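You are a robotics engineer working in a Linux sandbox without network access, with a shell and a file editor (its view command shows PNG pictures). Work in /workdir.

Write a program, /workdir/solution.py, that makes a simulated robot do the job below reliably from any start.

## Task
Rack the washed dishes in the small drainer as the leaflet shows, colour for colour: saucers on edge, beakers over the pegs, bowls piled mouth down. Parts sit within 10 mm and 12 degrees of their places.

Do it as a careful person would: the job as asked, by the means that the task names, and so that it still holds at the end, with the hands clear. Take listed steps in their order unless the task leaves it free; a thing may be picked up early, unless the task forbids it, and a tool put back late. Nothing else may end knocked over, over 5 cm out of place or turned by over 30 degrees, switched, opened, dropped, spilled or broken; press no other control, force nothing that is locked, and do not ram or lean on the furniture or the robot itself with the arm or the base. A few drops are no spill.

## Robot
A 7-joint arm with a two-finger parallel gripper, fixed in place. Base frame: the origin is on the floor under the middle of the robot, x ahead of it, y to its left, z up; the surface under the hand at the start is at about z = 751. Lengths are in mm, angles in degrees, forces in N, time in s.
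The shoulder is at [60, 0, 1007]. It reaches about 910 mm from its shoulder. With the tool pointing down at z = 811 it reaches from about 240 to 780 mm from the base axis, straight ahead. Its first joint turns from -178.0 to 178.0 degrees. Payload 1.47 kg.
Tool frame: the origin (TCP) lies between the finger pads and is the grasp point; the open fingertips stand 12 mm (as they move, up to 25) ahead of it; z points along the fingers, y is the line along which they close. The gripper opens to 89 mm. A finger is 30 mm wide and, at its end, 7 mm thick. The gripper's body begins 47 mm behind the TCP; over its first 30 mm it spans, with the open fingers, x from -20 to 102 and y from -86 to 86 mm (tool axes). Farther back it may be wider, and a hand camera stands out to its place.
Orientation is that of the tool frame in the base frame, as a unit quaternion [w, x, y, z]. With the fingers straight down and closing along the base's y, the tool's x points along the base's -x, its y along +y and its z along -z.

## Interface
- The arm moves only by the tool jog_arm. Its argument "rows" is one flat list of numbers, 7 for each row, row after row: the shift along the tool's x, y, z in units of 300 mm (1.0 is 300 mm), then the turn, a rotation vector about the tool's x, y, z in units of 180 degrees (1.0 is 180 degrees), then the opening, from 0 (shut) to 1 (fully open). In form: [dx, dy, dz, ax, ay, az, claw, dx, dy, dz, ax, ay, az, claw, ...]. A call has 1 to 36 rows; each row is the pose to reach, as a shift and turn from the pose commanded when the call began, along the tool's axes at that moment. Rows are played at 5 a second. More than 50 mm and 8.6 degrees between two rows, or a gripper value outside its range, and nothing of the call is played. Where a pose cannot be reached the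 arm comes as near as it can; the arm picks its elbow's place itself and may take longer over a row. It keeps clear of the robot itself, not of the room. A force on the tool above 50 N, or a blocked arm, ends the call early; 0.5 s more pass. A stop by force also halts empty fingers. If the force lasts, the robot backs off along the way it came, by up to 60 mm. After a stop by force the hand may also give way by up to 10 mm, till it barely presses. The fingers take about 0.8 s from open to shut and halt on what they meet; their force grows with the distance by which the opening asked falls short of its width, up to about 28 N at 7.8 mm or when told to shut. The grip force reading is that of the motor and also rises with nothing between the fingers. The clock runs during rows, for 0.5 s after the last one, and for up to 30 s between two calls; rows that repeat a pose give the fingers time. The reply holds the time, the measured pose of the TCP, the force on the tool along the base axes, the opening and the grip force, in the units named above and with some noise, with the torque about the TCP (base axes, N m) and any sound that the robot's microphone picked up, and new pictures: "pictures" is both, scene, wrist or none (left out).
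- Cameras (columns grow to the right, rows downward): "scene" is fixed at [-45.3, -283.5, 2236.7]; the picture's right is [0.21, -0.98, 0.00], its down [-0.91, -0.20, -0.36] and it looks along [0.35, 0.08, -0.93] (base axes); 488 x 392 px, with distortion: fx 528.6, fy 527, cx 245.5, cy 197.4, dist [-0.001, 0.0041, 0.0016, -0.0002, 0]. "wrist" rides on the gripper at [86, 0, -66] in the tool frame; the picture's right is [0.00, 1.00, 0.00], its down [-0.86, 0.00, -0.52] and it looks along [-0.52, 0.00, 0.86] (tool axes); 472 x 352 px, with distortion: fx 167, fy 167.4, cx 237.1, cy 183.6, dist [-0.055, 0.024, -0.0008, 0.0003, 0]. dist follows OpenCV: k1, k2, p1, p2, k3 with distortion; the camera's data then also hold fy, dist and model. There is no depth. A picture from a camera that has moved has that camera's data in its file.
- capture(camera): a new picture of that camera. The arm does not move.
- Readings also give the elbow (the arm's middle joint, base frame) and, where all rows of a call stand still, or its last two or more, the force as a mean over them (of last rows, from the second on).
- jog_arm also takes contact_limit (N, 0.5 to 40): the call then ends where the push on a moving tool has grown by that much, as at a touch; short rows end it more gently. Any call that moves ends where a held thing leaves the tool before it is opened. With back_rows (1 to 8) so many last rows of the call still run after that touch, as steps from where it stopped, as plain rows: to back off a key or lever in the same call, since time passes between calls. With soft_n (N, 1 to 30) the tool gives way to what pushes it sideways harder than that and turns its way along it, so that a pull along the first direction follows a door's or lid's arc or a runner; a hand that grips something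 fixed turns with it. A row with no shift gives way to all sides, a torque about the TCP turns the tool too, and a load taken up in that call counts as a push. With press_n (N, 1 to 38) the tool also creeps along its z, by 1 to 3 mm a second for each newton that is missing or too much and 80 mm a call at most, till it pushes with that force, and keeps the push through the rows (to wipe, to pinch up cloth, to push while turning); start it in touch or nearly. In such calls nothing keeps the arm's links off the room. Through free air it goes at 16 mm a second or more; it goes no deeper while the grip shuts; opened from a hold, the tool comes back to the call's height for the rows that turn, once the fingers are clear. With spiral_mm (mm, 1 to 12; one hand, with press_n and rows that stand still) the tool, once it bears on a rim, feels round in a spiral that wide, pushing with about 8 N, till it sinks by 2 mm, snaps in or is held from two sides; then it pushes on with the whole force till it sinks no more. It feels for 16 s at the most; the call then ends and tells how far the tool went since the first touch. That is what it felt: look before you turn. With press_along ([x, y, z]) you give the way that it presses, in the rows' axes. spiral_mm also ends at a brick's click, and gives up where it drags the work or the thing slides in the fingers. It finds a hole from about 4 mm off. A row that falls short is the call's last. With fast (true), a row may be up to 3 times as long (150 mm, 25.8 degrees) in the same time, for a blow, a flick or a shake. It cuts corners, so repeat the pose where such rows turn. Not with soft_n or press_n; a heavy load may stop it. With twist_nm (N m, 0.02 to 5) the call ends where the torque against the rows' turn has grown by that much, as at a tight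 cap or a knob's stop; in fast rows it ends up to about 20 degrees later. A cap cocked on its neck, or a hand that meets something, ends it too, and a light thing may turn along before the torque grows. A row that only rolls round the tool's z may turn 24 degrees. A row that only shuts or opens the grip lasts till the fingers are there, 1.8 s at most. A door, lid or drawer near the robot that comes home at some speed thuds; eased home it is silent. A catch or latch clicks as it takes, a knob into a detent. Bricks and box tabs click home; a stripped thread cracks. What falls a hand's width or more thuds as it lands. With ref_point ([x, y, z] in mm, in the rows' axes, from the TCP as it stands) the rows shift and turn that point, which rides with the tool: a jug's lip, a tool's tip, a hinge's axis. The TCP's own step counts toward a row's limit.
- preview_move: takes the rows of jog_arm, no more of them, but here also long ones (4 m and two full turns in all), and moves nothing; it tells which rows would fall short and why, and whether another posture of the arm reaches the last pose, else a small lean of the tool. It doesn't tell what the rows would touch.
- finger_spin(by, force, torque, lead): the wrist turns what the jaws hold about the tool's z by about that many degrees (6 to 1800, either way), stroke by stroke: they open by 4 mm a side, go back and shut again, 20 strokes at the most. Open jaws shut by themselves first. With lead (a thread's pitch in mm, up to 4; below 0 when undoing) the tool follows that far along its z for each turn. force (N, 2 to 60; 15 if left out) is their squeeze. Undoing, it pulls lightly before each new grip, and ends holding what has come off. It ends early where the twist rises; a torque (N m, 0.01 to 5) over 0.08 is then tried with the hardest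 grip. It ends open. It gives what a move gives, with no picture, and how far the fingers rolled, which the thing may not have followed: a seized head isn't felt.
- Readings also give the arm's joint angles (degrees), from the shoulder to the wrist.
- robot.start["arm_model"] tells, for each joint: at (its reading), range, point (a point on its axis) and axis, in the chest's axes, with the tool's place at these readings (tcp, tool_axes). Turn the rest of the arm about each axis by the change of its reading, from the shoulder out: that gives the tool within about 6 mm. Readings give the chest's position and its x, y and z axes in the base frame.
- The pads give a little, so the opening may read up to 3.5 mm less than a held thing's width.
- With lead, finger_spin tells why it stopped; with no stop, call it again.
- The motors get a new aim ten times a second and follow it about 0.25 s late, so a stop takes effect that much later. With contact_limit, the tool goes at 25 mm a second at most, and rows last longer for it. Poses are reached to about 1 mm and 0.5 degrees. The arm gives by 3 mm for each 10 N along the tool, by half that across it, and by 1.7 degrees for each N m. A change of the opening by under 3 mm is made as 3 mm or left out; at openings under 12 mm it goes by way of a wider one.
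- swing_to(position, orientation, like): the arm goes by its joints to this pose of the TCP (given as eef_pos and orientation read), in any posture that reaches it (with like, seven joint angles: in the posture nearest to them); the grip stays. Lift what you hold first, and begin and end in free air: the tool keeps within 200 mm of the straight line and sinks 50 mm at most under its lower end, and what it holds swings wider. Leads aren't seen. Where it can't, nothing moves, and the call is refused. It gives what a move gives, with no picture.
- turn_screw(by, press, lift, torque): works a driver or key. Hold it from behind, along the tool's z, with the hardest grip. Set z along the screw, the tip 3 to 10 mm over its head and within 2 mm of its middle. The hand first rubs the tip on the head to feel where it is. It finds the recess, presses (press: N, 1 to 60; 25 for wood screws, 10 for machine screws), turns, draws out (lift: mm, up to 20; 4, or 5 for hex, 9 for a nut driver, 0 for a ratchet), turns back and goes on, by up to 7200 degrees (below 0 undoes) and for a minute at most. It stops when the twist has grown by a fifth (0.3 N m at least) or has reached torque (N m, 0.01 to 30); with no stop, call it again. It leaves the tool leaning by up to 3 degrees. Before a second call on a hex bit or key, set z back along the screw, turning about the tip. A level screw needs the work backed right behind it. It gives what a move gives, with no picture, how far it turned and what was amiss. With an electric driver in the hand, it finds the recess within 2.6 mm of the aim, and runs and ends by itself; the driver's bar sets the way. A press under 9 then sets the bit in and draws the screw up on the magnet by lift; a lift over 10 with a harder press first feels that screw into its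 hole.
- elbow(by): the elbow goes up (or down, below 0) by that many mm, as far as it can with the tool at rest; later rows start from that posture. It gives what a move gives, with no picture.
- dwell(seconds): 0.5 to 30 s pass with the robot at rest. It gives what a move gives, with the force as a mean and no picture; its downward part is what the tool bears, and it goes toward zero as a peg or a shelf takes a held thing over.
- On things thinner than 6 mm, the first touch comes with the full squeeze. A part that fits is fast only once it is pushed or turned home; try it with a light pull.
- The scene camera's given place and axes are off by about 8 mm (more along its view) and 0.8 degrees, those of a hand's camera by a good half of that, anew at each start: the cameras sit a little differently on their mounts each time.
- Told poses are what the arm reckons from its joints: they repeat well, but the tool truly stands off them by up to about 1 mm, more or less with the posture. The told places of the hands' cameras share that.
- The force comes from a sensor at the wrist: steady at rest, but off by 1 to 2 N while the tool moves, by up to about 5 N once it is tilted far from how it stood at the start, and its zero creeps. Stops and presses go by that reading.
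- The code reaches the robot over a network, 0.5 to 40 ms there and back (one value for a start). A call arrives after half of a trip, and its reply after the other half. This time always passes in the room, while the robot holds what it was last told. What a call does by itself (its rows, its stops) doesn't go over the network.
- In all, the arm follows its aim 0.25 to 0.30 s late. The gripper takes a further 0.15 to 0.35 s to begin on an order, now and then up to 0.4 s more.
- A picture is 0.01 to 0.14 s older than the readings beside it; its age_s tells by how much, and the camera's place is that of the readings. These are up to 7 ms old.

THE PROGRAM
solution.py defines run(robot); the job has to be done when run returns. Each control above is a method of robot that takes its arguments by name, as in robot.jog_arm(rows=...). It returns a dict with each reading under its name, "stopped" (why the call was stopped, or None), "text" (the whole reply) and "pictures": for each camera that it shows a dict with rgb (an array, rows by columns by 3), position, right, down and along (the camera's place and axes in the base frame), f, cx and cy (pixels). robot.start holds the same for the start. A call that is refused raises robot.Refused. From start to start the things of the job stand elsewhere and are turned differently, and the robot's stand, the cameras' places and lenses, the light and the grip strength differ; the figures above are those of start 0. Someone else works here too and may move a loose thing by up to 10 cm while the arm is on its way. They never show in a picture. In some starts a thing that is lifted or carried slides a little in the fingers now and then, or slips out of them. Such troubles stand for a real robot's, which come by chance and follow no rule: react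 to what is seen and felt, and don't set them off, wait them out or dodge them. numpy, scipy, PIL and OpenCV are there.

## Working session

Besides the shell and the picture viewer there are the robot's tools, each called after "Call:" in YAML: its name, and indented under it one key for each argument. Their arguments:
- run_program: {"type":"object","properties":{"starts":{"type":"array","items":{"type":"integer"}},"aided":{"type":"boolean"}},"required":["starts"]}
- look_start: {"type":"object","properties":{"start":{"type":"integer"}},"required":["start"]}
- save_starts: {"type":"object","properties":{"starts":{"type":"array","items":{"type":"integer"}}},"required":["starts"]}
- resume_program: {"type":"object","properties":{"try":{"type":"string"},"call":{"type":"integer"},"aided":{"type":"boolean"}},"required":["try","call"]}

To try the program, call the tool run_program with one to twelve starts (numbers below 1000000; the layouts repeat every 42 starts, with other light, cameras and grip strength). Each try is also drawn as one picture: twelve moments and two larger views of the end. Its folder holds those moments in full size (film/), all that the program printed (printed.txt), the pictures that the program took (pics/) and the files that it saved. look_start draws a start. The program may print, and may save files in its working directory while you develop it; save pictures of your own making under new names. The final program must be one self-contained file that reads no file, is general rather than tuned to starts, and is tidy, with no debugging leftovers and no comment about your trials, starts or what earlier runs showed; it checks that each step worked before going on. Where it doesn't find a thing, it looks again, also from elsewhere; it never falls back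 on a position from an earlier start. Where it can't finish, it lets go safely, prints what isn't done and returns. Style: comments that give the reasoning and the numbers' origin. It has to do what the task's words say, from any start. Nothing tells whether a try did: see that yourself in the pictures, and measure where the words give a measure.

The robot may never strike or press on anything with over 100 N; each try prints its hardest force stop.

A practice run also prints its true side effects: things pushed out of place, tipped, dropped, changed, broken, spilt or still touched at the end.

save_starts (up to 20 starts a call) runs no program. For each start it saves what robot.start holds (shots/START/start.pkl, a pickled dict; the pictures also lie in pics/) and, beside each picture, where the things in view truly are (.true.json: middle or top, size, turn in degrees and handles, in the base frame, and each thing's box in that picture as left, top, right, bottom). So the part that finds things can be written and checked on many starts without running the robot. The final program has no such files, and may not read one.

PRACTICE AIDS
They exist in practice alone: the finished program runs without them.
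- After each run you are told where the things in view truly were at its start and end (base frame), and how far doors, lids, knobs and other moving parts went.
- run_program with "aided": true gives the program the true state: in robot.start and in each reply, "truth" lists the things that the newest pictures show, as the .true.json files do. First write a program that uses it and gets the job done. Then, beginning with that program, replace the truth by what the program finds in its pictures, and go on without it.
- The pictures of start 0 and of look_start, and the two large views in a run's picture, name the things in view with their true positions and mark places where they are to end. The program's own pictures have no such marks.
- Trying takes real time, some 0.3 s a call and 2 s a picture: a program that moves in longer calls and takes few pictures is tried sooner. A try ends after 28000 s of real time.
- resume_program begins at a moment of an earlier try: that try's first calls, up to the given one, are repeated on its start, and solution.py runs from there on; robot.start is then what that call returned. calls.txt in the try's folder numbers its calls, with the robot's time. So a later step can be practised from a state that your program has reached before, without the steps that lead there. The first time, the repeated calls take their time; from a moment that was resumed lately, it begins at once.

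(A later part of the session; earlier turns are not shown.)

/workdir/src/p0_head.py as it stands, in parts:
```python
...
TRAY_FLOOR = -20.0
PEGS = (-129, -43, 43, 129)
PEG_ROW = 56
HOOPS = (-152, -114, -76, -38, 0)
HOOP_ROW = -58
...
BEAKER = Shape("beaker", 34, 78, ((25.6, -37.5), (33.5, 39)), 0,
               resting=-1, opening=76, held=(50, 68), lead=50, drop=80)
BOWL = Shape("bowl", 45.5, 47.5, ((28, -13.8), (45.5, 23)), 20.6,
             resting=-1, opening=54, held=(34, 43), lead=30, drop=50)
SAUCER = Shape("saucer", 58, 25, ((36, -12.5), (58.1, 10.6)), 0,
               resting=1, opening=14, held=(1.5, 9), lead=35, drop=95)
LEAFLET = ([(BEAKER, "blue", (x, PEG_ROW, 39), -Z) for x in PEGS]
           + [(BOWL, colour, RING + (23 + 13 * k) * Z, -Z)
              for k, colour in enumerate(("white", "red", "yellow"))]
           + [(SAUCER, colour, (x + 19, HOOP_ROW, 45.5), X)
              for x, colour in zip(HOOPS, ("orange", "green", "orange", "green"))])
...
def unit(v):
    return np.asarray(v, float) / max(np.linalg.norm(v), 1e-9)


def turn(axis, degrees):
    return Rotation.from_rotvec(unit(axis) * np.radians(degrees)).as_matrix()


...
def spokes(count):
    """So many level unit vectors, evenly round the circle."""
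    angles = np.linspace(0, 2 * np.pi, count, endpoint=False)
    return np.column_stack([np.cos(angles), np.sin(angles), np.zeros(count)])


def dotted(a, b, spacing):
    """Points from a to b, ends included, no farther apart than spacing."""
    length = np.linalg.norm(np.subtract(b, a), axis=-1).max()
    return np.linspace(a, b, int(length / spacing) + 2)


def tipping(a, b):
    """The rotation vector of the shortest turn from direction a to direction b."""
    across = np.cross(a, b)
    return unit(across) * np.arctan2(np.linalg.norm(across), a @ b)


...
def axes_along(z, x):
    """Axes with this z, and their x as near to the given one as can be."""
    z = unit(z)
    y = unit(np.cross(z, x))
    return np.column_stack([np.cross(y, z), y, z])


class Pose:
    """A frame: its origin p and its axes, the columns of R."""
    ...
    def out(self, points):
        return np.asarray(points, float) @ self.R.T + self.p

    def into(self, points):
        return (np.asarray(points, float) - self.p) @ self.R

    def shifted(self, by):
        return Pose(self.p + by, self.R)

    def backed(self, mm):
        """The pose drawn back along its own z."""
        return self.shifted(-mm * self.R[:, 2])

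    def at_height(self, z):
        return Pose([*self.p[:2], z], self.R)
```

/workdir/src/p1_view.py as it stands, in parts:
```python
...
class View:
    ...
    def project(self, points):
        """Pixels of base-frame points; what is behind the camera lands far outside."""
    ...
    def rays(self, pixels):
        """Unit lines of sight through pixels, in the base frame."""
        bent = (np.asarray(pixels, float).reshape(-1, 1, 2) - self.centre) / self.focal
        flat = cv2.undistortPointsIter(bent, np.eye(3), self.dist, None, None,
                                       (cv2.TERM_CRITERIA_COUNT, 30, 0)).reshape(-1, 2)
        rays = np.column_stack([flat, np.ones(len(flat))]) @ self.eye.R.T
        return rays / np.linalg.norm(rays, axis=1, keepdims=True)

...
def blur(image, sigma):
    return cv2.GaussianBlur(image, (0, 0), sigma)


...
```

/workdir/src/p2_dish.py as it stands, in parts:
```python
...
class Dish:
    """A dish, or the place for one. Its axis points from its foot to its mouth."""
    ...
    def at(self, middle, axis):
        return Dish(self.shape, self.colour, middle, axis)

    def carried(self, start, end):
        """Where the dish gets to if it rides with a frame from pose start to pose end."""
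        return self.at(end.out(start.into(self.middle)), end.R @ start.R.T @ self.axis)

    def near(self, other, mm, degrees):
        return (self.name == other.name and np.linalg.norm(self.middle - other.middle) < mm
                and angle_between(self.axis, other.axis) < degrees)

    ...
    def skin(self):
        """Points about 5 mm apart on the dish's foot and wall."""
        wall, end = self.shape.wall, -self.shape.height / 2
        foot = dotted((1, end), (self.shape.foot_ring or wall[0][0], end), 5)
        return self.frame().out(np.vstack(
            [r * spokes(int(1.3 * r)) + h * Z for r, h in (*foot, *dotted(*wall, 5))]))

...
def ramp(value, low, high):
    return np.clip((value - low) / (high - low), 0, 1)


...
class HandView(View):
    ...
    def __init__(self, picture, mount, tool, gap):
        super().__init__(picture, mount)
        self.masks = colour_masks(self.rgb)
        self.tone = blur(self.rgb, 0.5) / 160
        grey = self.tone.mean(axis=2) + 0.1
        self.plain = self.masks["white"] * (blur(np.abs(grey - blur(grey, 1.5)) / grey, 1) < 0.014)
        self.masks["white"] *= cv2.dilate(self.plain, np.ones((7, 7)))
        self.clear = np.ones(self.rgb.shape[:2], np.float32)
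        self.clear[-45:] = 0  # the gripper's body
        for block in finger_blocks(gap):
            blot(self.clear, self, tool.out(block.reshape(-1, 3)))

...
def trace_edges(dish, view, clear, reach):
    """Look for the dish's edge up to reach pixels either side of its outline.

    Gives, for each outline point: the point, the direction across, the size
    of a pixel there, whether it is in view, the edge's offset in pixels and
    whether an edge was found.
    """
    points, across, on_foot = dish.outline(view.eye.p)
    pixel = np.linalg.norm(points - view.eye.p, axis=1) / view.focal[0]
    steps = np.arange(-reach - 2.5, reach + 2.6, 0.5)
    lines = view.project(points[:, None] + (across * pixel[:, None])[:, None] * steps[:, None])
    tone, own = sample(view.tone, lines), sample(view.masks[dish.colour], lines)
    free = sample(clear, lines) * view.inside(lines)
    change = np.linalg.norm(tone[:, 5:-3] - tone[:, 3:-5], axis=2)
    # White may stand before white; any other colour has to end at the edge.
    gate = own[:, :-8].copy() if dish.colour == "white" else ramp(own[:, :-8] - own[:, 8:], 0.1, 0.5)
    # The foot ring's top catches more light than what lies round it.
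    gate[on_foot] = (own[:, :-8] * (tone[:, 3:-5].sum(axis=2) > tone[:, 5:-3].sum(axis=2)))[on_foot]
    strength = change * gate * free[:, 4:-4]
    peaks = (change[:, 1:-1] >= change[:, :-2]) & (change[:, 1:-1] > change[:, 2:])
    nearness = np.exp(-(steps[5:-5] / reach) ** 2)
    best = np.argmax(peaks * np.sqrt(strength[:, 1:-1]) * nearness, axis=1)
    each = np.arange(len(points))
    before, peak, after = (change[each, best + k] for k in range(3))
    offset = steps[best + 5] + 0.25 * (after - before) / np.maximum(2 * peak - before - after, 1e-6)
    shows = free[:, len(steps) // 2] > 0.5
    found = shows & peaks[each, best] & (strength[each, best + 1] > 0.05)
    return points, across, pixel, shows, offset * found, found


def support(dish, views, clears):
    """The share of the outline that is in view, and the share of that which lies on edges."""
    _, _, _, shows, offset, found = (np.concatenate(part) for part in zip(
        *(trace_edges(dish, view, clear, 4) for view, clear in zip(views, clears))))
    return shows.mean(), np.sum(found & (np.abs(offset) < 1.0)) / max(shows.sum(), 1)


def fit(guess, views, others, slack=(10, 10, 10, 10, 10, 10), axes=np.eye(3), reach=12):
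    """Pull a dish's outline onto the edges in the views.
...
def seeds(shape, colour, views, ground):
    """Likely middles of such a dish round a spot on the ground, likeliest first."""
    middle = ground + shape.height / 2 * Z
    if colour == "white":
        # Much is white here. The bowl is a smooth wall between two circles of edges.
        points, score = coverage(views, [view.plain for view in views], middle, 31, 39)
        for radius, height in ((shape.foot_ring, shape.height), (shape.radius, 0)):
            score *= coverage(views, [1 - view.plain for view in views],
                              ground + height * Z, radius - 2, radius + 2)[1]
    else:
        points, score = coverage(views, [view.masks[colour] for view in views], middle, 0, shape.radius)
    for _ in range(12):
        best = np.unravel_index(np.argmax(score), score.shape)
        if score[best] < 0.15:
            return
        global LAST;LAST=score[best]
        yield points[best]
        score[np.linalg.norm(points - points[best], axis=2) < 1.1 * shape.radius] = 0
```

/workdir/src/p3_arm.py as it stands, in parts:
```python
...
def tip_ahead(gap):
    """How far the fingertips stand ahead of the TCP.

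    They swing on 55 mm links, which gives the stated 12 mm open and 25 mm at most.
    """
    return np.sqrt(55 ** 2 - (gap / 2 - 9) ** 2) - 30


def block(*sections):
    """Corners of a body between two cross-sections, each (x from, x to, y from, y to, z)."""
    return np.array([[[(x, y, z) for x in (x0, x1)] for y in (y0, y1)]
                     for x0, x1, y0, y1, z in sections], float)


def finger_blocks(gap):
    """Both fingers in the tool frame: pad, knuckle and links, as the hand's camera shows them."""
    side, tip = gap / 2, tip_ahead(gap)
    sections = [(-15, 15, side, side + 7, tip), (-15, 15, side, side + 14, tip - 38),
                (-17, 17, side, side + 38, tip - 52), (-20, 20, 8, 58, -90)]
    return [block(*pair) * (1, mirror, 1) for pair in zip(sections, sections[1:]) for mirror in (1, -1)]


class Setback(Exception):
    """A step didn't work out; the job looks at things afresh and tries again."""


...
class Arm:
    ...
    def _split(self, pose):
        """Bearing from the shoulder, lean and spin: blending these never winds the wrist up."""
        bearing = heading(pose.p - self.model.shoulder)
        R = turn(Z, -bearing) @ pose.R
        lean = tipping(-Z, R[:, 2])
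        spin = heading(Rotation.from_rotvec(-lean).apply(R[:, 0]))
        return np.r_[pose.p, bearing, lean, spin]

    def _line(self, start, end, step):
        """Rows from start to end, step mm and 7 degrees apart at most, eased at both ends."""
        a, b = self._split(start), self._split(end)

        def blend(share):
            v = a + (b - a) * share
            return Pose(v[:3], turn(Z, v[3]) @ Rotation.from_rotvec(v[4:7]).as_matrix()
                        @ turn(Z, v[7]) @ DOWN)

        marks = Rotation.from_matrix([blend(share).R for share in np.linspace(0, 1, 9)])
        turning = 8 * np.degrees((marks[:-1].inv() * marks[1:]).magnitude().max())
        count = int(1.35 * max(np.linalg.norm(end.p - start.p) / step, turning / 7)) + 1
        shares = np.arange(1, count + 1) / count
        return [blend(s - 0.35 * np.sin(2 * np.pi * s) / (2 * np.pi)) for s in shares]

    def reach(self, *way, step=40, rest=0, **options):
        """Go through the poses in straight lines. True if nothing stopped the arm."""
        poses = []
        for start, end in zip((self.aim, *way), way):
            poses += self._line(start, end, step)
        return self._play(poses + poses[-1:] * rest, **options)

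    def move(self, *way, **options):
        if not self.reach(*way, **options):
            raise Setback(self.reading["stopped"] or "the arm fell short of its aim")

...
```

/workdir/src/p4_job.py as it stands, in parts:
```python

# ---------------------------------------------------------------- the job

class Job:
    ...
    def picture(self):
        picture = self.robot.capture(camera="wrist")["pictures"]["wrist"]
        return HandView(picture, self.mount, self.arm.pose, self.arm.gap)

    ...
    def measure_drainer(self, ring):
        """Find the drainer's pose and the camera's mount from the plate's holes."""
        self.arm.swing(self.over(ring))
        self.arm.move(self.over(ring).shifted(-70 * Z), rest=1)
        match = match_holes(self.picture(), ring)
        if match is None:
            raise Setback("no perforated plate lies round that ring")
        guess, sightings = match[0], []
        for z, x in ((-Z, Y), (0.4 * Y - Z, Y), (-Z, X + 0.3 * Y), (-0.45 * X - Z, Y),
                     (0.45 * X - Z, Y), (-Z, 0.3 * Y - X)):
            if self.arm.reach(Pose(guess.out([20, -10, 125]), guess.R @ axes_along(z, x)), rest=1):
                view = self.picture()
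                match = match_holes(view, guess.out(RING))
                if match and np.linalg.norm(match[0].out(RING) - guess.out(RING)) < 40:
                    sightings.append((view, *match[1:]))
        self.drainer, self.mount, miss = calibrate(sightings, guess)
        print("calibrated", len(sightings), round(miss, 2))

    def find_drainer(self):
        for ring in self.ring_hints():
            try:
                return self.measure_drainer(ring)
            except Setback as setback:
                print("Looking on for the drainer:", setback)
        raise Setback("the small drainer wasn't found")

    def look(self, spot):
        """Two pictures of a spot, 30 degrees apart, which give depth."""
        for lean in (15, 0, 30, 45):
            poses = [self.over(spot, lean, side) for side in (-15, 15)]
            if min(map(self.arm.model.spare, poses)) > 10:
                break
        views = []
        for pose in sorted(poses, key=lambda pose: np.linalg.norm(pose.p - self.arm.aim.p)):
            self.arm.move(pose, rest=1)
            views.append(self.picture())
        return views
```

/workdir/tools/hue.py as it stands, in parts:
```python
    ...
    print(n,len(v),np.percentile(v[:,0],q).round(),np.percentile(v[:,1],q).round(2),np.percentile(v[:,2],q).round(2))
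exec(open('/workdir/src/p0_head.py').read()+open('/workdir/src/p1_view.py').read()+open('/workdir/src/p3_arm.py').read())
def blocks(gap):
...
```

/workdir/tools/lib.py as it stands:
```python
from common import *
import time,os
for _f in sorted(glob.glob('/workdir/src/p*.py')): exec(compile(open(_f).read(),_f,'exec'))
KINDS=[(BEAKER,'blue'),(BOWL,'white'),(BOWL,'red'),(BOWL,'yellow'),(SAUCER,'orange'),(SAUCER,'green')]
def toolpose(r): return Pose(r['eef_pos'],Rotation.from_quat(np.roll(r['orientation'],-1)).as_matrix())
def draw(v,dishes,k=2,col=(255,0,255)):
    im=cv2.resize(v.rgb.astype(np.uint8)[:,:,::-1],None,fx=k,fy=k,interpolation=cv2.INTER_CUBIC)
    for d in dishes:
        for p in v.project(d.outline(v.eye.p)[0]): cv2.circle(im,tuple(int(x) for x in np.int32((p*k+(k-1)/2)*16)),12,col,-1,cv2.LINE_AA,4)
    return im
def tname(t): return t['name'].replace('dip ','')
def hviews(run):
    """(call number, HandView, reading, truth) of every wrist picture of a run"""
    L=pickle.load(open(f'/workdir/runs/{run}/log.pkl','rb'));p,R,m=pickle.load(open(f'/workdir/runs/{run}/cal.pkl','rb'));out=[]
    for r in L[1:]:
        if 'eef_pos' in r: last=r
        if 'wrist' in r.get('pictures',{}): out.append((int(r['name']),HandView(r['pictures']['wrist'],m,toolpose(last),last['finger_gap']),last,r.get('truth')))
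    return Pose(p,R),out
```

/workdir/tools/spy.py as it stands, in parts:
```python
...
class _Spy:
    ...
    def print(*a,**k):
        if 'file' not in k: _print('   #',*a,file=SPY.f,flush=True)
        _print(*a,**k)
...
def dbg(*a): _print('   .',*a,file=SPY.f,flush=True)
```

View /workdir/v/a.png

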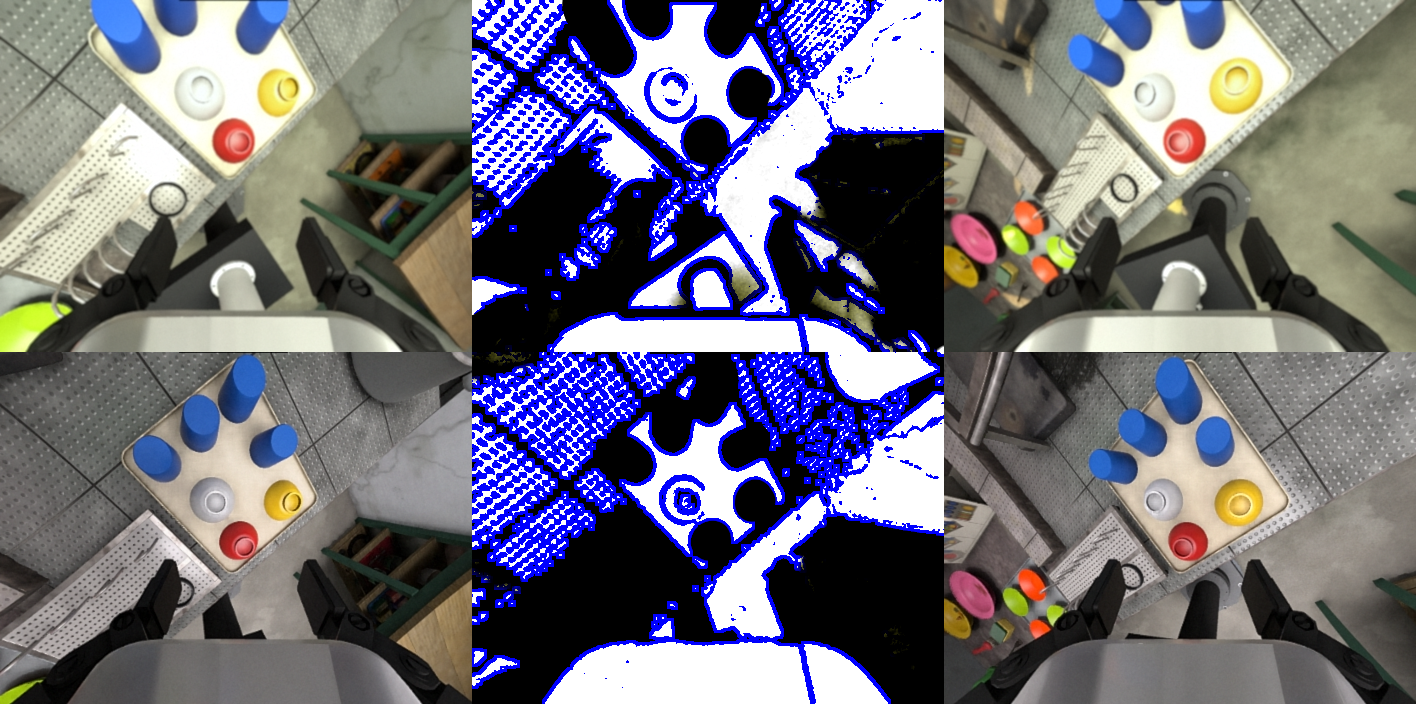

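```bash
cd /workdir/tools && sed -i 's/q=LAST/q=lib.LAST/; 1i import lib' t6.py && python t6.py; cat > t7.py <<'E'
from lib import *
A=[];b=[]
for s in (1,2,4,5,6,9,12,13):
    D,H=hviews(f'010_start{s}');v=H[0][1];T=toolpose(H[0][2])
    g=np.median([np.abs(np.gradient(h[1].rgb[:,225:250].mean((1,2)))) for h in H],0);row=250+np.argmax(g[250:])
    d=v.rays([[237,row]])[0]@T.R;o=T.into(v.eye.p);print(s,row,round(g[row]),v.focal,v.centre,o.round(1),T.into(v.told.p).round(1),(v.told.R[:,2]@T.R).round(2),(o+d*(-47-o[2])/d[2]).round(1),(o+d*(20-o[0])/d[0]).round(1))
E
python t7.py
```

```text
rank seed sc foot mouth lap grad white grey vis
30 0
[[0.   0.16 0.63 0.19 0.67 0.06 0.24 1.   0.91 0.94]
 [0.   0.19 0.66 0.22 0.74 0.07 0.25 1.   0.94 0.99]
 [0.   0.33 0.76 0.43 0.86 0.08 0.31 1.   1.06 1.  ]
 [0.55 0.44 0.86 0.66 0.93 0.11 0.35 1.   1.35 1.  ]
 [4.   0.64 0.88 0.73 0.94 0.11 0.35 1.   1.42 1.  ]]
1 333 11 [167.  167.4] [237.1 183.6] [ 87.9  -0.9 -66.9] [ 87.2  -0.4 -65.8] [-0.52  0.    0.86] [ 19.2  -0.9 -47. ] [ 20.   -0.9 -47.2]
2 306 9 [167.  167.4] [237.1 183.6] [ 87.8   1.7 -71.9] [ 86.9  -0.2 -66. ] [-0.52  0.    0.86] [ 25.1   1.4 -47. ] [ 20.    1.3 -45. ]
4 310 16 [167.  167.4] [237.1 183.6] [ 90.9   0.1 -72.8] [ 87.1  -0.7 -66. ] [-0.52  0.    0.86] [ 24.    0.5 -47. ] [ 20.    0.5 -45.5]
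5 332 18 [167.  167.4] [237.1 183.6] [ 90.2   0.1 -65.6] [ 87.3  -0.5 -65.7] [-0.52 -0.    0.86] [ 26.4  -0.3 -47. ] [ 20.   -0.3 -45.1]
6 326 14 [167.  167.4] [237.1 183.6] [ 86.7  -0.8 -66.7] [ 87.2  -0.5 -65.9] [-0.52 -0.    0.86] [ 23.8  -1.  -47. ] [ 20.   -1.  -45.8]
9 342 10 [167.  167.4] [237.1 183.6] [ 84.1   4.9 -62.7] [ 87.2  -0.3 -66.4] [-0.52  0.    0.86] [ 23.4   5.  -47. ] [ 20.    5.  -46.1]
12 287 14 [167.  167.4] [237.1 183.6] [ 87.7  -2.  -78.3] [ 85.6  -0.3 -63.4] [-0.52 -0.    0.86] [ 25.3  -1.8 -47. ] [ 20.   -1.8 -44.3]
13 303 14 [167.  167.4] [237.1 183.6] [ 92.9   1.3 -75.8] [ 86.1  -0.4 -63.7] [-0.52 -0.    0.86] [ 24.4   1.4 -47. ] [ 20.    1.4 -45.1]Traceback (most recent call last):
  File "/workdir/tools/t6.py", line 24, in <module>
    print(np.percentile(TP,[0,5,50,95,100],axis=0));print(np.percentile(FP,[0,5,50,95,100],axis=0))
                                                          ~~~~~~~~~~~~~^^^^^^^^^^^^^^^^^^^^^^^^^^^
    return _quantile_unchecked(
        a, q, axis, out, overwrite_input, method, keepdims, weights)
    return _ureduce(a,
                    func=_quantile_ureduce_func,
    ...<5 lines>...
                    overwrite_input=overwrite_input,
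                    method=method)
    r = func(a, **kwargs)
    result = _quantile(arr,
                       quantiles=q,
    ...<2 lines>...
                       out=out,
                       weights=wgt)
    slices_having_nans = np.isnan(arr[-1, ...])
                                  ~~~^^^^^^^^^
IndexError: index -1 is out of bounds for axis 0 with size 0
```

```bash
cd /workdir && python - <<'E'
s=open('src/p2_dish.py').read()
s=s.replace('''        self.plain = self.masks["white"] * (blur(np.abs(grey - blur(grey, 1.5)) / grey, 1) < 0.014)
''','''        self.rough = blur(np.abs(grey - blur(grey, 1.5)) / grey, 1)
        self.plain = self.masks["white"] * (self.rough < 0.014)
''')
s=s.replace("[1 - view.plain for view in views]","[ramp(view.rough, 0.002, 0.014) for view in views]")
s=s.replace("(own[:, :-8] * (tone[:, 3:-5].sum(axis=2) > tone[:, 5:-3].sum(axis=2)))[on_foot]","(tone[:, 3:-5].sum(axis=2) > tone[:, 5:-3].sum(axis=2))[on_foot]")
s=s.replace("self.clear[-45:] = 0","self.clear[int(self.project(tool.out([27, 0, -47]))[1]):] = 0")
open('src/p2_dish.py','w').write(s)
E
cd tools; python t6.py; python - <<'E'
from lib import *
D,H=hviews('010_start12')
print(np.array([toolpose(h[2]).into(h[1].told.p) for h in H]).round(1).T)
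E
```

```text
rank seed sc foot mouth lap grad white grey vis
30 103
[[0.   0.28 0.64 0.23 0.66 0.06 0.24 1.   0.91 0.94]
 [0.   0.34 0.69 0.29 0.73 0.07 0.25 1.   0.94 0.99]
 [0.   0.45 0.83 0.57 0.85 0.08 0.31 1.   1.06 1.  ]
 [0.   0.6  0.9  0.86 0.94 0.11 0.35 1.   1.35 1.  ]
 [1.   0.83 0.93 0.9  0.95 0.11 0.35 1.   1.42 1.  ]]
[[ 0.    0.15  0.3   0.04  0.26  0.08  0.19  0.57  0.44  0.77]
 [ 0.    0.16  0.3   0.17  0.27  0.14  0.23  0.75  0.55  0.92]
 [ 4.    0.2   0.35  0.27  0.34  0.2   0.33  0.99  0.71  1.  ]
 [10.    0.3   0.45  0.44  0.43  0.47  0.76  1.    1.17  1.  ]
 [11.    0.33  0.5   0.56  0.55  0.93  1.28  1.    1.58  1.  ]]
[[4.   0.21 0.45 0.48 0.39 0.18 0.32 0.99 0.67 1.  ]
 [4.   0.17 0.47 0.56 0.32 0.3  0.49 0.8  0.68 0.98]
 [2.   0.24 0.5  0.42 0.43 0.15 0.31 0.99 0.68 1.  ]
 [4.   0.18 0.49 0.38 0.44 0.26 0.46 1.   0.86 1.  ]
 [3.   0.21 0.42 0.46 0.35 0.16 0.3  1.   0.63 1.  ]
 [3.   0.19 0.44 0.39 0.4  0.17 0.3  1.   0.74 0.98]
 [8.   0.2  0.43 0.38 0.41 0.22 0.36 0.96 1.04 1.  ]
 [2.   0.24 0.44 0.38 0.41 0.19 0.32 1.   0.91 1.  ]]
[[ 85.6  85.6  85.8  85.5  85.7  85.7  86.1  85.4  85.2  85.5  85.5  86.
   85.6  85.3  85.7  85.7  85.7  86.   85.3  85.4  85.6]
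 [ -0.3  -0.3  -0.3  -0.3  -0.5  -0.6  -0.4  -0.3  -0.3  -0.4  -0.   -0.6
   -0.3  -0.2  -0.3  -0.4  -0.4  -0.4  -0.5  -1.   -0.4]
 [-63.4 -63.3 -63.4 -63.4 -63.2 -63.5 -63.2 -63.7 -63.2 -63.3 -63.1 -63.3
  -63.1 -63.3 -63.5 -63.4 -63.1 -63.  -63.5 -63.6 -63.1]]
```

```bash
cd /workdir && python - <<'E'
s=open('src/p2_dish.py').read()
s=s.replace("        global LAST;LAST=score[best]\n","")
s+='''

def recognise(guess, views, others):
    """The dish that stands near a guess, and its support."""
    dish = fit(guess, views, others, slack=(30, 30, 5, 1, 1, 1), reach=6 if guess.colour == "white" else 12)[0]
    dish, shown, share = fit(dish, views, others, reach=6)
    return dish, share * (shown > 0.4)
'''
open('src/p2_dish.py','w').write(s)
s=open('src/p3_arm.py').read()
s=s.replace('''class Setback''','''def hand_points(gap):
    """Points that fill the hand, in the tool frame. Body and camera have their stated size."""
    body = [block((-20, 102, -50, 50, -47), (-45, 105, -55, 55, -110)),
            block((-45, 45, -45, 45, -110), (-45, 45, -45, 45, -250))]
    points = []
    for blocks, spacing in ((finger_blocks(gap), 6), (body, 12)):
        for filled in blocks:
            for _ in range(3):
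                filled = np.moveaxis(dotted(*filled, spacing), 0, 2)
            points.append(filled.reshape(-1, 3))
    return np.vstack(points)


class Setback''').replace("def _line","def line").replace("self._line","self.line")
open('src/p3_arm.py','w').write(s)
s=open('src/p4_job.py').read()
s=s.replace('''# ---------------------------------------------------------------- the job
''','''# ---------------------------------------------------------------- planning

def arch(foot, along, width, height):
    """Points on a wire that is bent into an upturned U."""
    bend = [foot + (height - width / 2) * Z + width / 2 * (x * along + y * Z)
            for x, y, _ in spokes(64)[:33]]
    return np.vstack([bend] + [dotted(end, end * (1, 1, 0), 4) for end in (bend[0], bend[-1])])


class Obstacles:
    """What the hand and its load have to keep clear of."""

    def __init__(self, drainer, dishes):
        self.drainer = drainer
        wires = ([arch(np.array([x, PEG_ROW, 0]), X, 36, 62) for x in PEGS]
                 + [arch(np.array([x, HOOP_ROW, 0]), Y, 86, 65) for x in HOOPS])
        self.tree = cKDTree(np.vstack([drainer.out(np.vstack(wires))] + [dish.skin() for dish in dishes]))

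    def room(self, points):
        """The least distance of the points from wires and dishes, up to 20 mm."""
        return min(self.tree.query(points, distance_upper_bound=20)[0].min(), 20)

    def headroom(self, points):
        """The least height of the points over the drainer's plate or, beside it, the trays' floor."""
        x, y, z = self.drainer.into(points).T
        return np.min(z - np.where((np.abs(x) < 178) & (np.abs(y) < 109), 0, TRAY_FLOOR))


def grips(shape):
    """Ways to hold a dish, as poses of the tool in the dish's frame; the soundest first."""
    if shape is SAUCER:
        # Too wide for the fingers, so by its wall, 19 mm in from the rim.
        (r0, h0), (r1, h1) = shape.wall
        inward = unit([r0 - r1, 0, h0 - h1])
        rim = Pose([r1, 0, h1], axes_along(inward, -Y))
        return [Pose(rim.out([0, 3.5, 19 - tip_ahead(5)]), rim.R)]
    if shape is BOWL:
        # By its foot ring, the tips' lowest corner 1 mm short of the bowl's shoulder.
        return [Pose((shape.wall[0][1] - 1 - 15 * np.sin(np.radians(lean))) * Z, turn(Y, lean))
                .backed(tip_ahead(40)) for lean in (0, 10, 20)]
    return [Pose((abs(lean) / 5 - 20) * Z, turn(Y, lean)).backed(tip_ahead(58) - 14)
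            for lean in (0, 10, 20, 30, 45, 60, -20, -35)]


# ---------------------------------------------------------------- the job
''')
s=s.replace('''        print("calibrated", len(sightings), round(miss, 2))
''','''        self.places = [Dish(shape, colour, self.drainer.out(middle), self.drainer.R @ axis)
                       for shape, colour, middle, axis in LEAFLET]
''')
s=s.replace("            self.arm.move(pose, rest=1)\n            views","            self.travel(pose)\n            views")
s+='''
    def others(self, dish):
        return [other for other in self.dishes if other is not dish]

    def missing(self, name):
        return sum(p.name == name for p in self.places) > sum(d.name == name for d in self.dishes)

    def survey(self, spot):
        """Look at a spot, and bring the list of the dishes round it up to date."""
        ground = np.array([*spot[:2], self.drainer.p[2] + TRAY_FLOOR])
        views = self.look(ground + 20 * Z)
        for dish in list(self.dishes):
            if np.linalg.norm(dish.middle - ground) < 220:
                seen, shown, share = fit(dish, views, self.others(dish), slack=(5,) * 6, reach=5)
                dbg('track', dish.name, self.fmt(seen), round(shown, 2), round(share, 2)) if share < 0.7 and shown > 0.4 else None
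                if shown > 0.4:  # what is hidden stays as it was last seen
                    self.dishes = self.others(dish) + [seen] * int(share > 0.5)
        for name, kind in {place.name: place for place in reversed(self.places)}.items():
            if not self.missing(name):
                continue
            finds = [recognise(kind.at(middle, kind.shape.resting * Z), views, self.dishes)
                     for middle in seeds(kind.shape, kind.colour, views, ground)]
            for dish, share in sorted(finds, key=lambda find: -find[1]):
                if (share > 0.55 and self.missing(name) and self.drainer.into(dish.middle)[1] < 300
                        and not any(dish.near(other, 40, 181) for other in self.dishes)):
                    self.dishes.append(dish)
                    dbg('found', dish.name, self.fmt(dish), round(share, 2))

    def fmt(self, dish):
        return self.drainer.into(dish.middle).round(1).tolist(), (dish.axis @ self.drainer.R).round(2).tolist()

    def take_stock(self):
        """Look round the drainer until every dish is accounted for."""
        spots = [(-330, 30), (330, 30), (0, 0), (330, 230), (0, 220), (-330, 230), (-560, 30), (560, 30)]
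        for spot in spots:
            if len(self.dishes) < len(self.places):
                self.survey(self.drainer.out([*spot, 0]))

    def travel(self, goal, load=None):
        """Up, across and down to a pose, no higher than it takes to pass over what is there."""
        arm, obstacles = self.arm, Obstacles(self.drainer, self.dishes)
        body = hand_points(max(arm.gap, arm.opening))
        if load:
            body = np.vstack([body, load.skin()])
        for height in max(arm.aim.p[2], goal.p[2]) + np.arange(0, 200, 10):
            way = [arm.aim.at_height(height), goal.at_height(height)]
            swept = np.vstack([pose.out(body) for pose in [way[0]] + arm.line(*way, 25)])
            if obstacles.headroom(swept) > 25 and obstacles.room(swept) > 18:
                break
        arm.move(*way, goal, rest=2)

    def stance(self, dish, grip, obstacles, shunned=()):
        """The best pose for this grip anywhere round the dish, and how comfortable it is (1: fully)."""
        frame, lead = dish.frame(), dish.shape.lead
        hand = hand_points(dish.shape.opening)
        options = [(-np.inf, -np.inf, None)]
        for spin in range(0, 360, 15):
            spun = Pose(frame.p, frame.R @ turn(Z, spin))
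            pose = Pose(spun.out(grip.p), spun.R @ grip.R)
            if (pose.R[2, 2] > -0.3 or obstacles.headroom(pose.out(hand)) < -8
                    or any(np.linalg.norm(pose.R - other.R) < 0.7 and np.linalg.norm(pose.p - other.p) < 40 for other in shunned)):
                continue
            room = obstacles.room(np.vstack([pose.backed(back).out(hand) for back in (0, lead / 2, lead)]))
            spare = min(self.arm.model.spare(pose), self.arm.model.spare(pose.shifted(110 * Z)))
            comfort = min(room / 8, spare / 15)
            roll = abs(self.arm._split(pose)[7])
            options.append((min(comfort, 1.5) - roll / 300 - 2 * pose.R[2, 2], comfort, pose))
        return max(options, key=lambda option: option[0])[1:]

    def plan(self, dish, places):
        """Poses in which to take the dish and to put it at one of the places, and that place."""
        obstacles, plans = Obstacles(self.drainer, self.others(dish)), []
        for grip in grips(dish.shape):
            ease, take = self.stance(dish, grip, obstacles, self.shunned)
            for place in places if ease > 0.3 else ():
                comfort, put = self.stance(place, grip, obstacles)
                plans.append((min(ease, comfort), take, put, place))
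                dbg('plan', dish.name, round(ease, 2), round(comfort, 2))
                if plans[-1][0] >= 1:
                    return plans[-1][1:]
        best = max(plans, key=lambda plan: plan[0], default=(0,))
        if best[0] < 0.3:
            raise Setback(f"the hand can't get at the {dish.name} as it lies")
        return best[1:]

    def holding(self, shape):
        return self.arm.opening == 0 and shape.held[0] < self.arm.gap < shape.held[1]

    def pick(self, dish, take):
        """Grip the dish. Gives it in the tool's frame."""
        arm, shape = self.arm, dish.shape
        arm.opening = shape.opening
        self.travel(take.backed(shape.lead))
        seen, shown, share = fit(dish, [self.picture()], self.others(dish), slack=(5, 5, 0.3, 0.3, 0.3, 0.3), reach=6)
        dbg('hover', (seen.middle - dish.middle).round(1), round(shown, 2), round(share, 2))
        if share < 0.4 or not seen.near(dish, 4, 5):
            raise Setback(f"the {dish.name} isn't where it was")
        take = take.shifted(seen.middle - dish.middle)
        self.shunned.append(take)
        arm.reach(take.backed(shape.lead), take, contact_limit=5)
        if np.linalg.norm(arm.pose.p - take.p) > 5:
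            arm.reach(take.backed(shape.lead), step=15)
            raise Setback(f"the fingers met something on their way to the {dish.name}")
        arm.grip(0)
        if not self.holding(shape):
            self.release(shape)
            raise Setback(f"the fingers missed the {dish.name}")
        self.shunned.pop()
        self.dishes = self.others(dish)
        return seen.carried(arm.pose, ORIGIN)

    def release(self, shape):
        self.arm.grip(shape.opening)
        self.arm.reach(self.arm.aim.backed(shape.lead), step=15)

    def look_in_hand(self, load):
        """Where the load sits in the hand by now: it may slide and swivel between the pads."""
        if not self.holding(load.shape):
            raise Setback(f"the {load.name} has slipped out")
        tool = self.arm.pose
        seen, shown, share = fit(load.carried(ORIGIN, tool), [self.picture()], [],
                                 slack=(4, 2, 6, 2, 6, 2), axes=tool.R)
        seen = seen.carried(tool, ORIGIN)
        dbg('in hand', (seen.middle - load.middle).round(1), np.degrees(tipping(load.axis, seen.axis)).round(1), round(shown, 2), round(share, 2))
        return seen if share > 0.5 else load

    def put(self, load, place, pose):
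        """Lower the load into its place and let go of it."""
        arm, shape = self.arm, load.shape
        self.travel(pose.shifted(shape.drop * Z), load)
        for _ in range(3):
            load = self.look_in_hand(load)
            R = Rotation.from_rotvec(tipping(pose.R @ load.axis, place.axis)).as_matrix() @ pose.R
            pose = Pose(place.middle - R @ load.middle - 2 * place.axis * (shape is SAUCER), R)
            arm.move(pose.shifted((shape.drop - 10) * Z))
            arm.reach(pose.shifted(-8 * Z), contact_limit=4)
            dbg('touch', (arm.pose.p - pose.p).round(1), arm.reading["contact_force"])
            load = self.look_in_hand(load)
            if load.carried(ORIGIN, arm.pose).near(place, 8, 10):
                self.release(shape)
                self.dishes.append(place.at(place.middle, place.axis))
                return
            arm.move(arm.aim.at_height(pose.p[2] + shape.drop), step=15, rest=2)
        raise Setback(f"the {load.name} doesn't go down into its place")

    def settled(self, dish):
        """A dish that was seen as good as flat on a tray stands exactly so."""
        flat = dish.at([*dish.middle[:2], self.drainer.p[2] + TRAY_FLOOR + dish.shape.height / 2], dish.shape.resting * Z)
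        return flat if dish.near(flat, 4, 6) else dish

    def filled(self, place):
        return any(dish.near(place, 9, 11) for dish in self.dishes)

    def loose(self, name):
        """The dish of this name that is out of place and nearest to the drainer."""
        dishes = [dish for dish in self.dishes
                  if dish.name == name and not any(dish.near(place, 9, 11) for place in self.places)]
        if not dishes:
            raise Setback(f"no loose {name} is in sight")
        return min(dishes, key=lambda dish: np.linalg.norm(dish.middle - self.drainer.p))

    def rack(self, place):
        self.survey(self.loose(place.name).middle)
        self.dishes = [self.settled(dish) for dish in self.dishes]
        dish = self.loose(place.name)
        take, put, place = self.plan(dish, [place])
        load = self.pick(dish, take)
        self.put(load, place, put)
        self.survey(place.middle)
        dbg('PLACED', [(d.name, self.fmt(d)) for d in self.dishes if d.near(place, 30, 40)])

    def work(self):
        self.shunned = []
        self.find_drainer()
        _pk.dump((self.drainer.p, self.drainer.R, self.mount), open('cal.pkl', 'wb'))
        self.take_stock()
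        for place in self.places:
            for _ in range(4):
                if self.filled(place):
                    break
                try:
                    self.rack(place)
                except Setback as setback:
                    print("Setback:", setback)
                    if self.arm.opening == 0 and self.arm.gap > 1.5:
                        return
                    self.survey(self.arm.pose.p)
                    self.take_stock()
        print("not done:", [place.name for place in self.places if not self.filled(place)])


def run(robot):
    Job(robot).work()
'''
open('src/p4_job.py','w').write(s)
s=open('src/p0_head.py').read()
s+='''

ORIGIN = Pose(np.zeros(3), np.eye(3))
'''
open('src/p0_head.py','w').write(s)
E
cd tools && python - <<'E'
from lib import *
print(len(hand_points(14)))
g=grips(SAUCER)[0];print(g.p.round(1),g.R.round(2), g.out(hand_points(14))[:,2].min())
g=grips(BEAKER)[2];print(g.p.round(1),g.R.round(2))
E
cd ..; cat src/p*.py tools/spy.py > solution.py
```

```text
5171
[59.5  0.  17.1] [[-0.   -0.72 -0.69]
 [-1.    0.    0.  ]
 [ 0.    0.69 -0.72]] -10.639713825275713
[ -2.5  -0.  -22.8] [[ 0.94  0.    0.34]
 [ 0.    1.    0.  ]
 [-0.34  0.    0.94]]
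```

Call:
run_program:
  starts: [1,4,9]
  aided: true

```text
start 1: the program ran to its end; ended at 456 s after 300 calls; force stops 0; side effects: none; picture: runs/011_start1/film.png
truly, at the start (base frame, mm): small steel drainer middle [296.0, 412.0, 800.0], turned -31.0 degrees; orange saucer middle [-68.0, 581.0, 772.0], turned -31.0 degrees; green saucer middle [53.0, 510.0, 772.0], turned 9.0 degrees; orange saucer middle [128.0, 638.0, 772.0], turned 49.0 degrees; green saucer middle [7.0, 709.0, 772.0], turned 89.0 degrees; blue beaker middle [599.0, 413.0, 799.0], turned -34.0 degrees; blue beaker middle [672.0, 364.0, 799.0], turned -9.0 degrees; blue beaker middle [745.0, 314.0, 799.0], turned 16.0 degrees; blue beaker middle [689.0, 231.0, 799.0], turned 41.0 degrees; white dip bowl middle [561.0, 306.0, 783.0], turned -34.0 degrees; red dip bowl middle [491.0, 225.0, 783.0], turned -34.0 degrees; yellow dip bowl middle [605.0, 155.0, 783.0], turned -34.0 degrees; cream tray middle [610.0, 273.0, 762.0], turned -34.0 degrees
truly, at the end (base frame, mm): small steel drainer middle [296.0, 412.0, 800.0], turned -31.0 degrees; orange saucer middle [215.0, 392.0, 824.0], turned -120.0 degrees; green saucer middle [182.0, 412.0, 823.0], turned -116.0 degrees; orange saucer middle [150.0, 431.0, 823.0], turned 55.0 degrees; green saucer middle [247.0, 373.0, 824.0], turned 58.0 degrees; blue beaker middle [599.0, 413.0, 799.0], turned -34.0 degrees; blue beaker middle [672.0, 364.0, 799.0], turned -9.0 degrees; blue beaker middle [745.0, 314.0, 799.0], turned 16.0 degrees; blue beaker middle [689.0, 231.0, 799.0], turned 41.0 degrees; white dip bowl middle [348.0, 318.0, 803.0], turned -19.0 degrees; red dip bowl middle [347.0,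 319.0, 816.0], turned -19.0 degrees; yellow dip bowl middle [347.0, 318.0, 829.0], turned -6.0 degrees; grey tray middle [30.0, 610.0, 762.0], turned -31.0 degrees
Setback: the arm fell short of its aim
Setback: the arm fell short of its aim
Setback: the arm fell short of its aim
Setback: the arm fell short of its aim
Setback: the arm fell short of its aim
Setback: the arm fell short of its aim
Setback: the arm fell short of its aim
Setback: the arm fell short of its aim
Setback: the arm fell short of its aim
Setback: the arm fell short of its aim
Setback: the arm fell short of its aim
Setback: the arm fell short of its aim
Setback: the arm fell short of its aim
Setback: the arm fell short of its aim
Setback: the arm fell short of its aim
Setback: the arm fell short of its aim
not done: ['blue beaker', 'blue beaker', 'blue beaker', 'blue beaker']

start 4: the program ran to its end; ended at 122 s after 70 calls; force stops 0; side effects: none; picture: runs/011_start4/film.png
truly, at the start (base frame, mm): small steel drainer middle [392.0, 79.0, 800.0], turned -76.0 degrees; orange saucer middle [260.0, 459.0, 772.0], turned -76.0 degrees; green saucer middle [293.0, 323.0, 772.0], turned -36.0 degrees; orange saucer middle [437.0, 358.0, 772.0], turned 4.0 degrees; green saucer middle [404.0, 494.0, 772.0], turned 44.0 degrees; blue beaker middle [589.0, -135.0, 798.0], turned -78.0 degrees; blue beaker middle [607.0, -221.0, 798.0], turned -53.0 degrees; blue beaker middle [625.0, -307.0, 798.0], turned -28.0 degrees; blue beaker middle [528.0, -328.0, 798.0], turned -3.0 degrees; white dip bowl middle [487.0, -185.0, 782.0], turned -78.0 degrees; red dip bowl middle [381.0, -195.0, 782.0], turned -78.0 degrees; yellow dip bowl middle [415.0, -325.0, 782.0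], turned -78.0 degrees; cream tray middle [499.0, -244.0, 761.0], turned -78.0 degrees; blue scouring sponge middle [766.0, -334.0, 764.0]
truly, at the end (base frame, mm): small steel drainer middle [392.0, 79.0, 800.0], turned -76.0 degrees; orange saucer middle [260.0, 459.0, 772.0], turned -76.0 degrees; green saucer middle [293.0, 323.0, 772.0], turned -36.0 degrees; orange saucer middle [437.0, 358.0, 772.0], turned 4.0 degrees; green saucer middle [404.0, 494.0, 772.0], turned 44.0 degrees; blue beaker middle [415.0, 218.0, 818.0], turned -33.0 degrees; blue beaker middle [435.0, 135.0, 818.0], turned 7.0 degrees; blue beaker middle [625.0, -307.0, 798.0], turned -28.0 degrees; blue beaker middle [527.0, -329.0, 798.0], turned -3.0 degrees; white dip bowl middle [487.0, -185.0, 782.0], turned -78.0 degrees; red dip bowl middle [381.0, -195.0, 782.0], turned -78.0 degrees; yellow dip bowl middle [415.0, -325.0, 782.0], turned -78.0 degrees; cream tray middle [499.0, -244.0, 761.0], turned -78.0 degrees; blue scouring sponge middle [766.0, -334.0, 764.0]; steel wok turner middle [723.0, -631.0, 856.0], turned -144.0 degrees; small white bowl middle [906.0, -242.0, 931.0], turned 24.0 degrees
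Setback: stopped in row 5: the held thing left the tool; the commanded pose is now the measured one

start 9: the program ran to its end; ended at 426 s after 249 calls; force stops 0; side effects: none; picture: runs/011_start9/film.png
truly, at the start (base frame, mm): small steel drainer middle [176.0, 432.0, 800.0], turned -31.0 degrees; orange saucer middle [-187.0, 609.0, 772.0], turned -30.0 degrees; green saucer middle [-66.0, 538.0, 772.0], turned 10.0 degrees; orange saucer middle [9.0, 665.0, 772.0], turned 50.0 degrees; green saucer middle [-112.0, 736.0, 772.0], turned 90.0 degrees; blue beaker middle [458.0, 428.0, 799.0], turned -31.0 degrees; blue beaker middle [533.0, 383.0, 799.0], turned -6.0 degrees; blue beaker middle [609.0, 338.0, 799.0], turned 19.0 degrees; blue beaker middle [558.0, 252.0, 799.0], turned 44.0 degrees; white dip bowl middle [425.0, 319.0, 783.0], turned -31.0 degrees; red dip bowl middle [361.0, 235.0, 783.0], turned -31.0 degrees; yellow dip bowl middle [479.0, 171.0, 783.0], turned -31.0 degrees; grey tray middle [-89.0, 637.0, 762.0], turned -30.0 degrees
truly, at the end (base frame, mm): small steel drainer middle [176.0, 432.0, 800.0], turned -31.0 degrees; orange saucer middle [97.0, 412.0, 822.0], turned -117.0 degrees; green saucer middle [127.0, 393.0, 824.0], turned -101.0 degrees; orange saucer middle [30.0, 452.0, 824.0], turned 55.0 degrees; green saucer middle [-112.0, 736.0, 772.0], turned 90.0 degrees; blue beaker middle [94.0, 545.0, 819.0], turned -1.0 degrees; blue beaker middle [168.0, 502.0, 819.0], turned 69.0 degrees; blue beaker middle [315.0, 414.0, 819.0], turned 79.0 degrees; blue beaker middle [241.0, 458.0, 819.0], turned 120.0 degrees; white dip bowl middle [227.0, 339.0, 803.0], turned -16.0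 degrees; red dip bowl middle [228.0, 339.0, 816.0], turned -16.0 degrees; yellow dip bowl middle [227.0, 339.0, 829.0], turned 14.0 degrees; grey tray middle [-89.0, 637.0, 762.0], turned -30.0 degrees
Setback: the arm fell short of its aim
Setback: the arm fell short of its aim
Setback: the arm fell short of its aim
Setback: the arm fell short of its aim
not done: ['green saucer']
```

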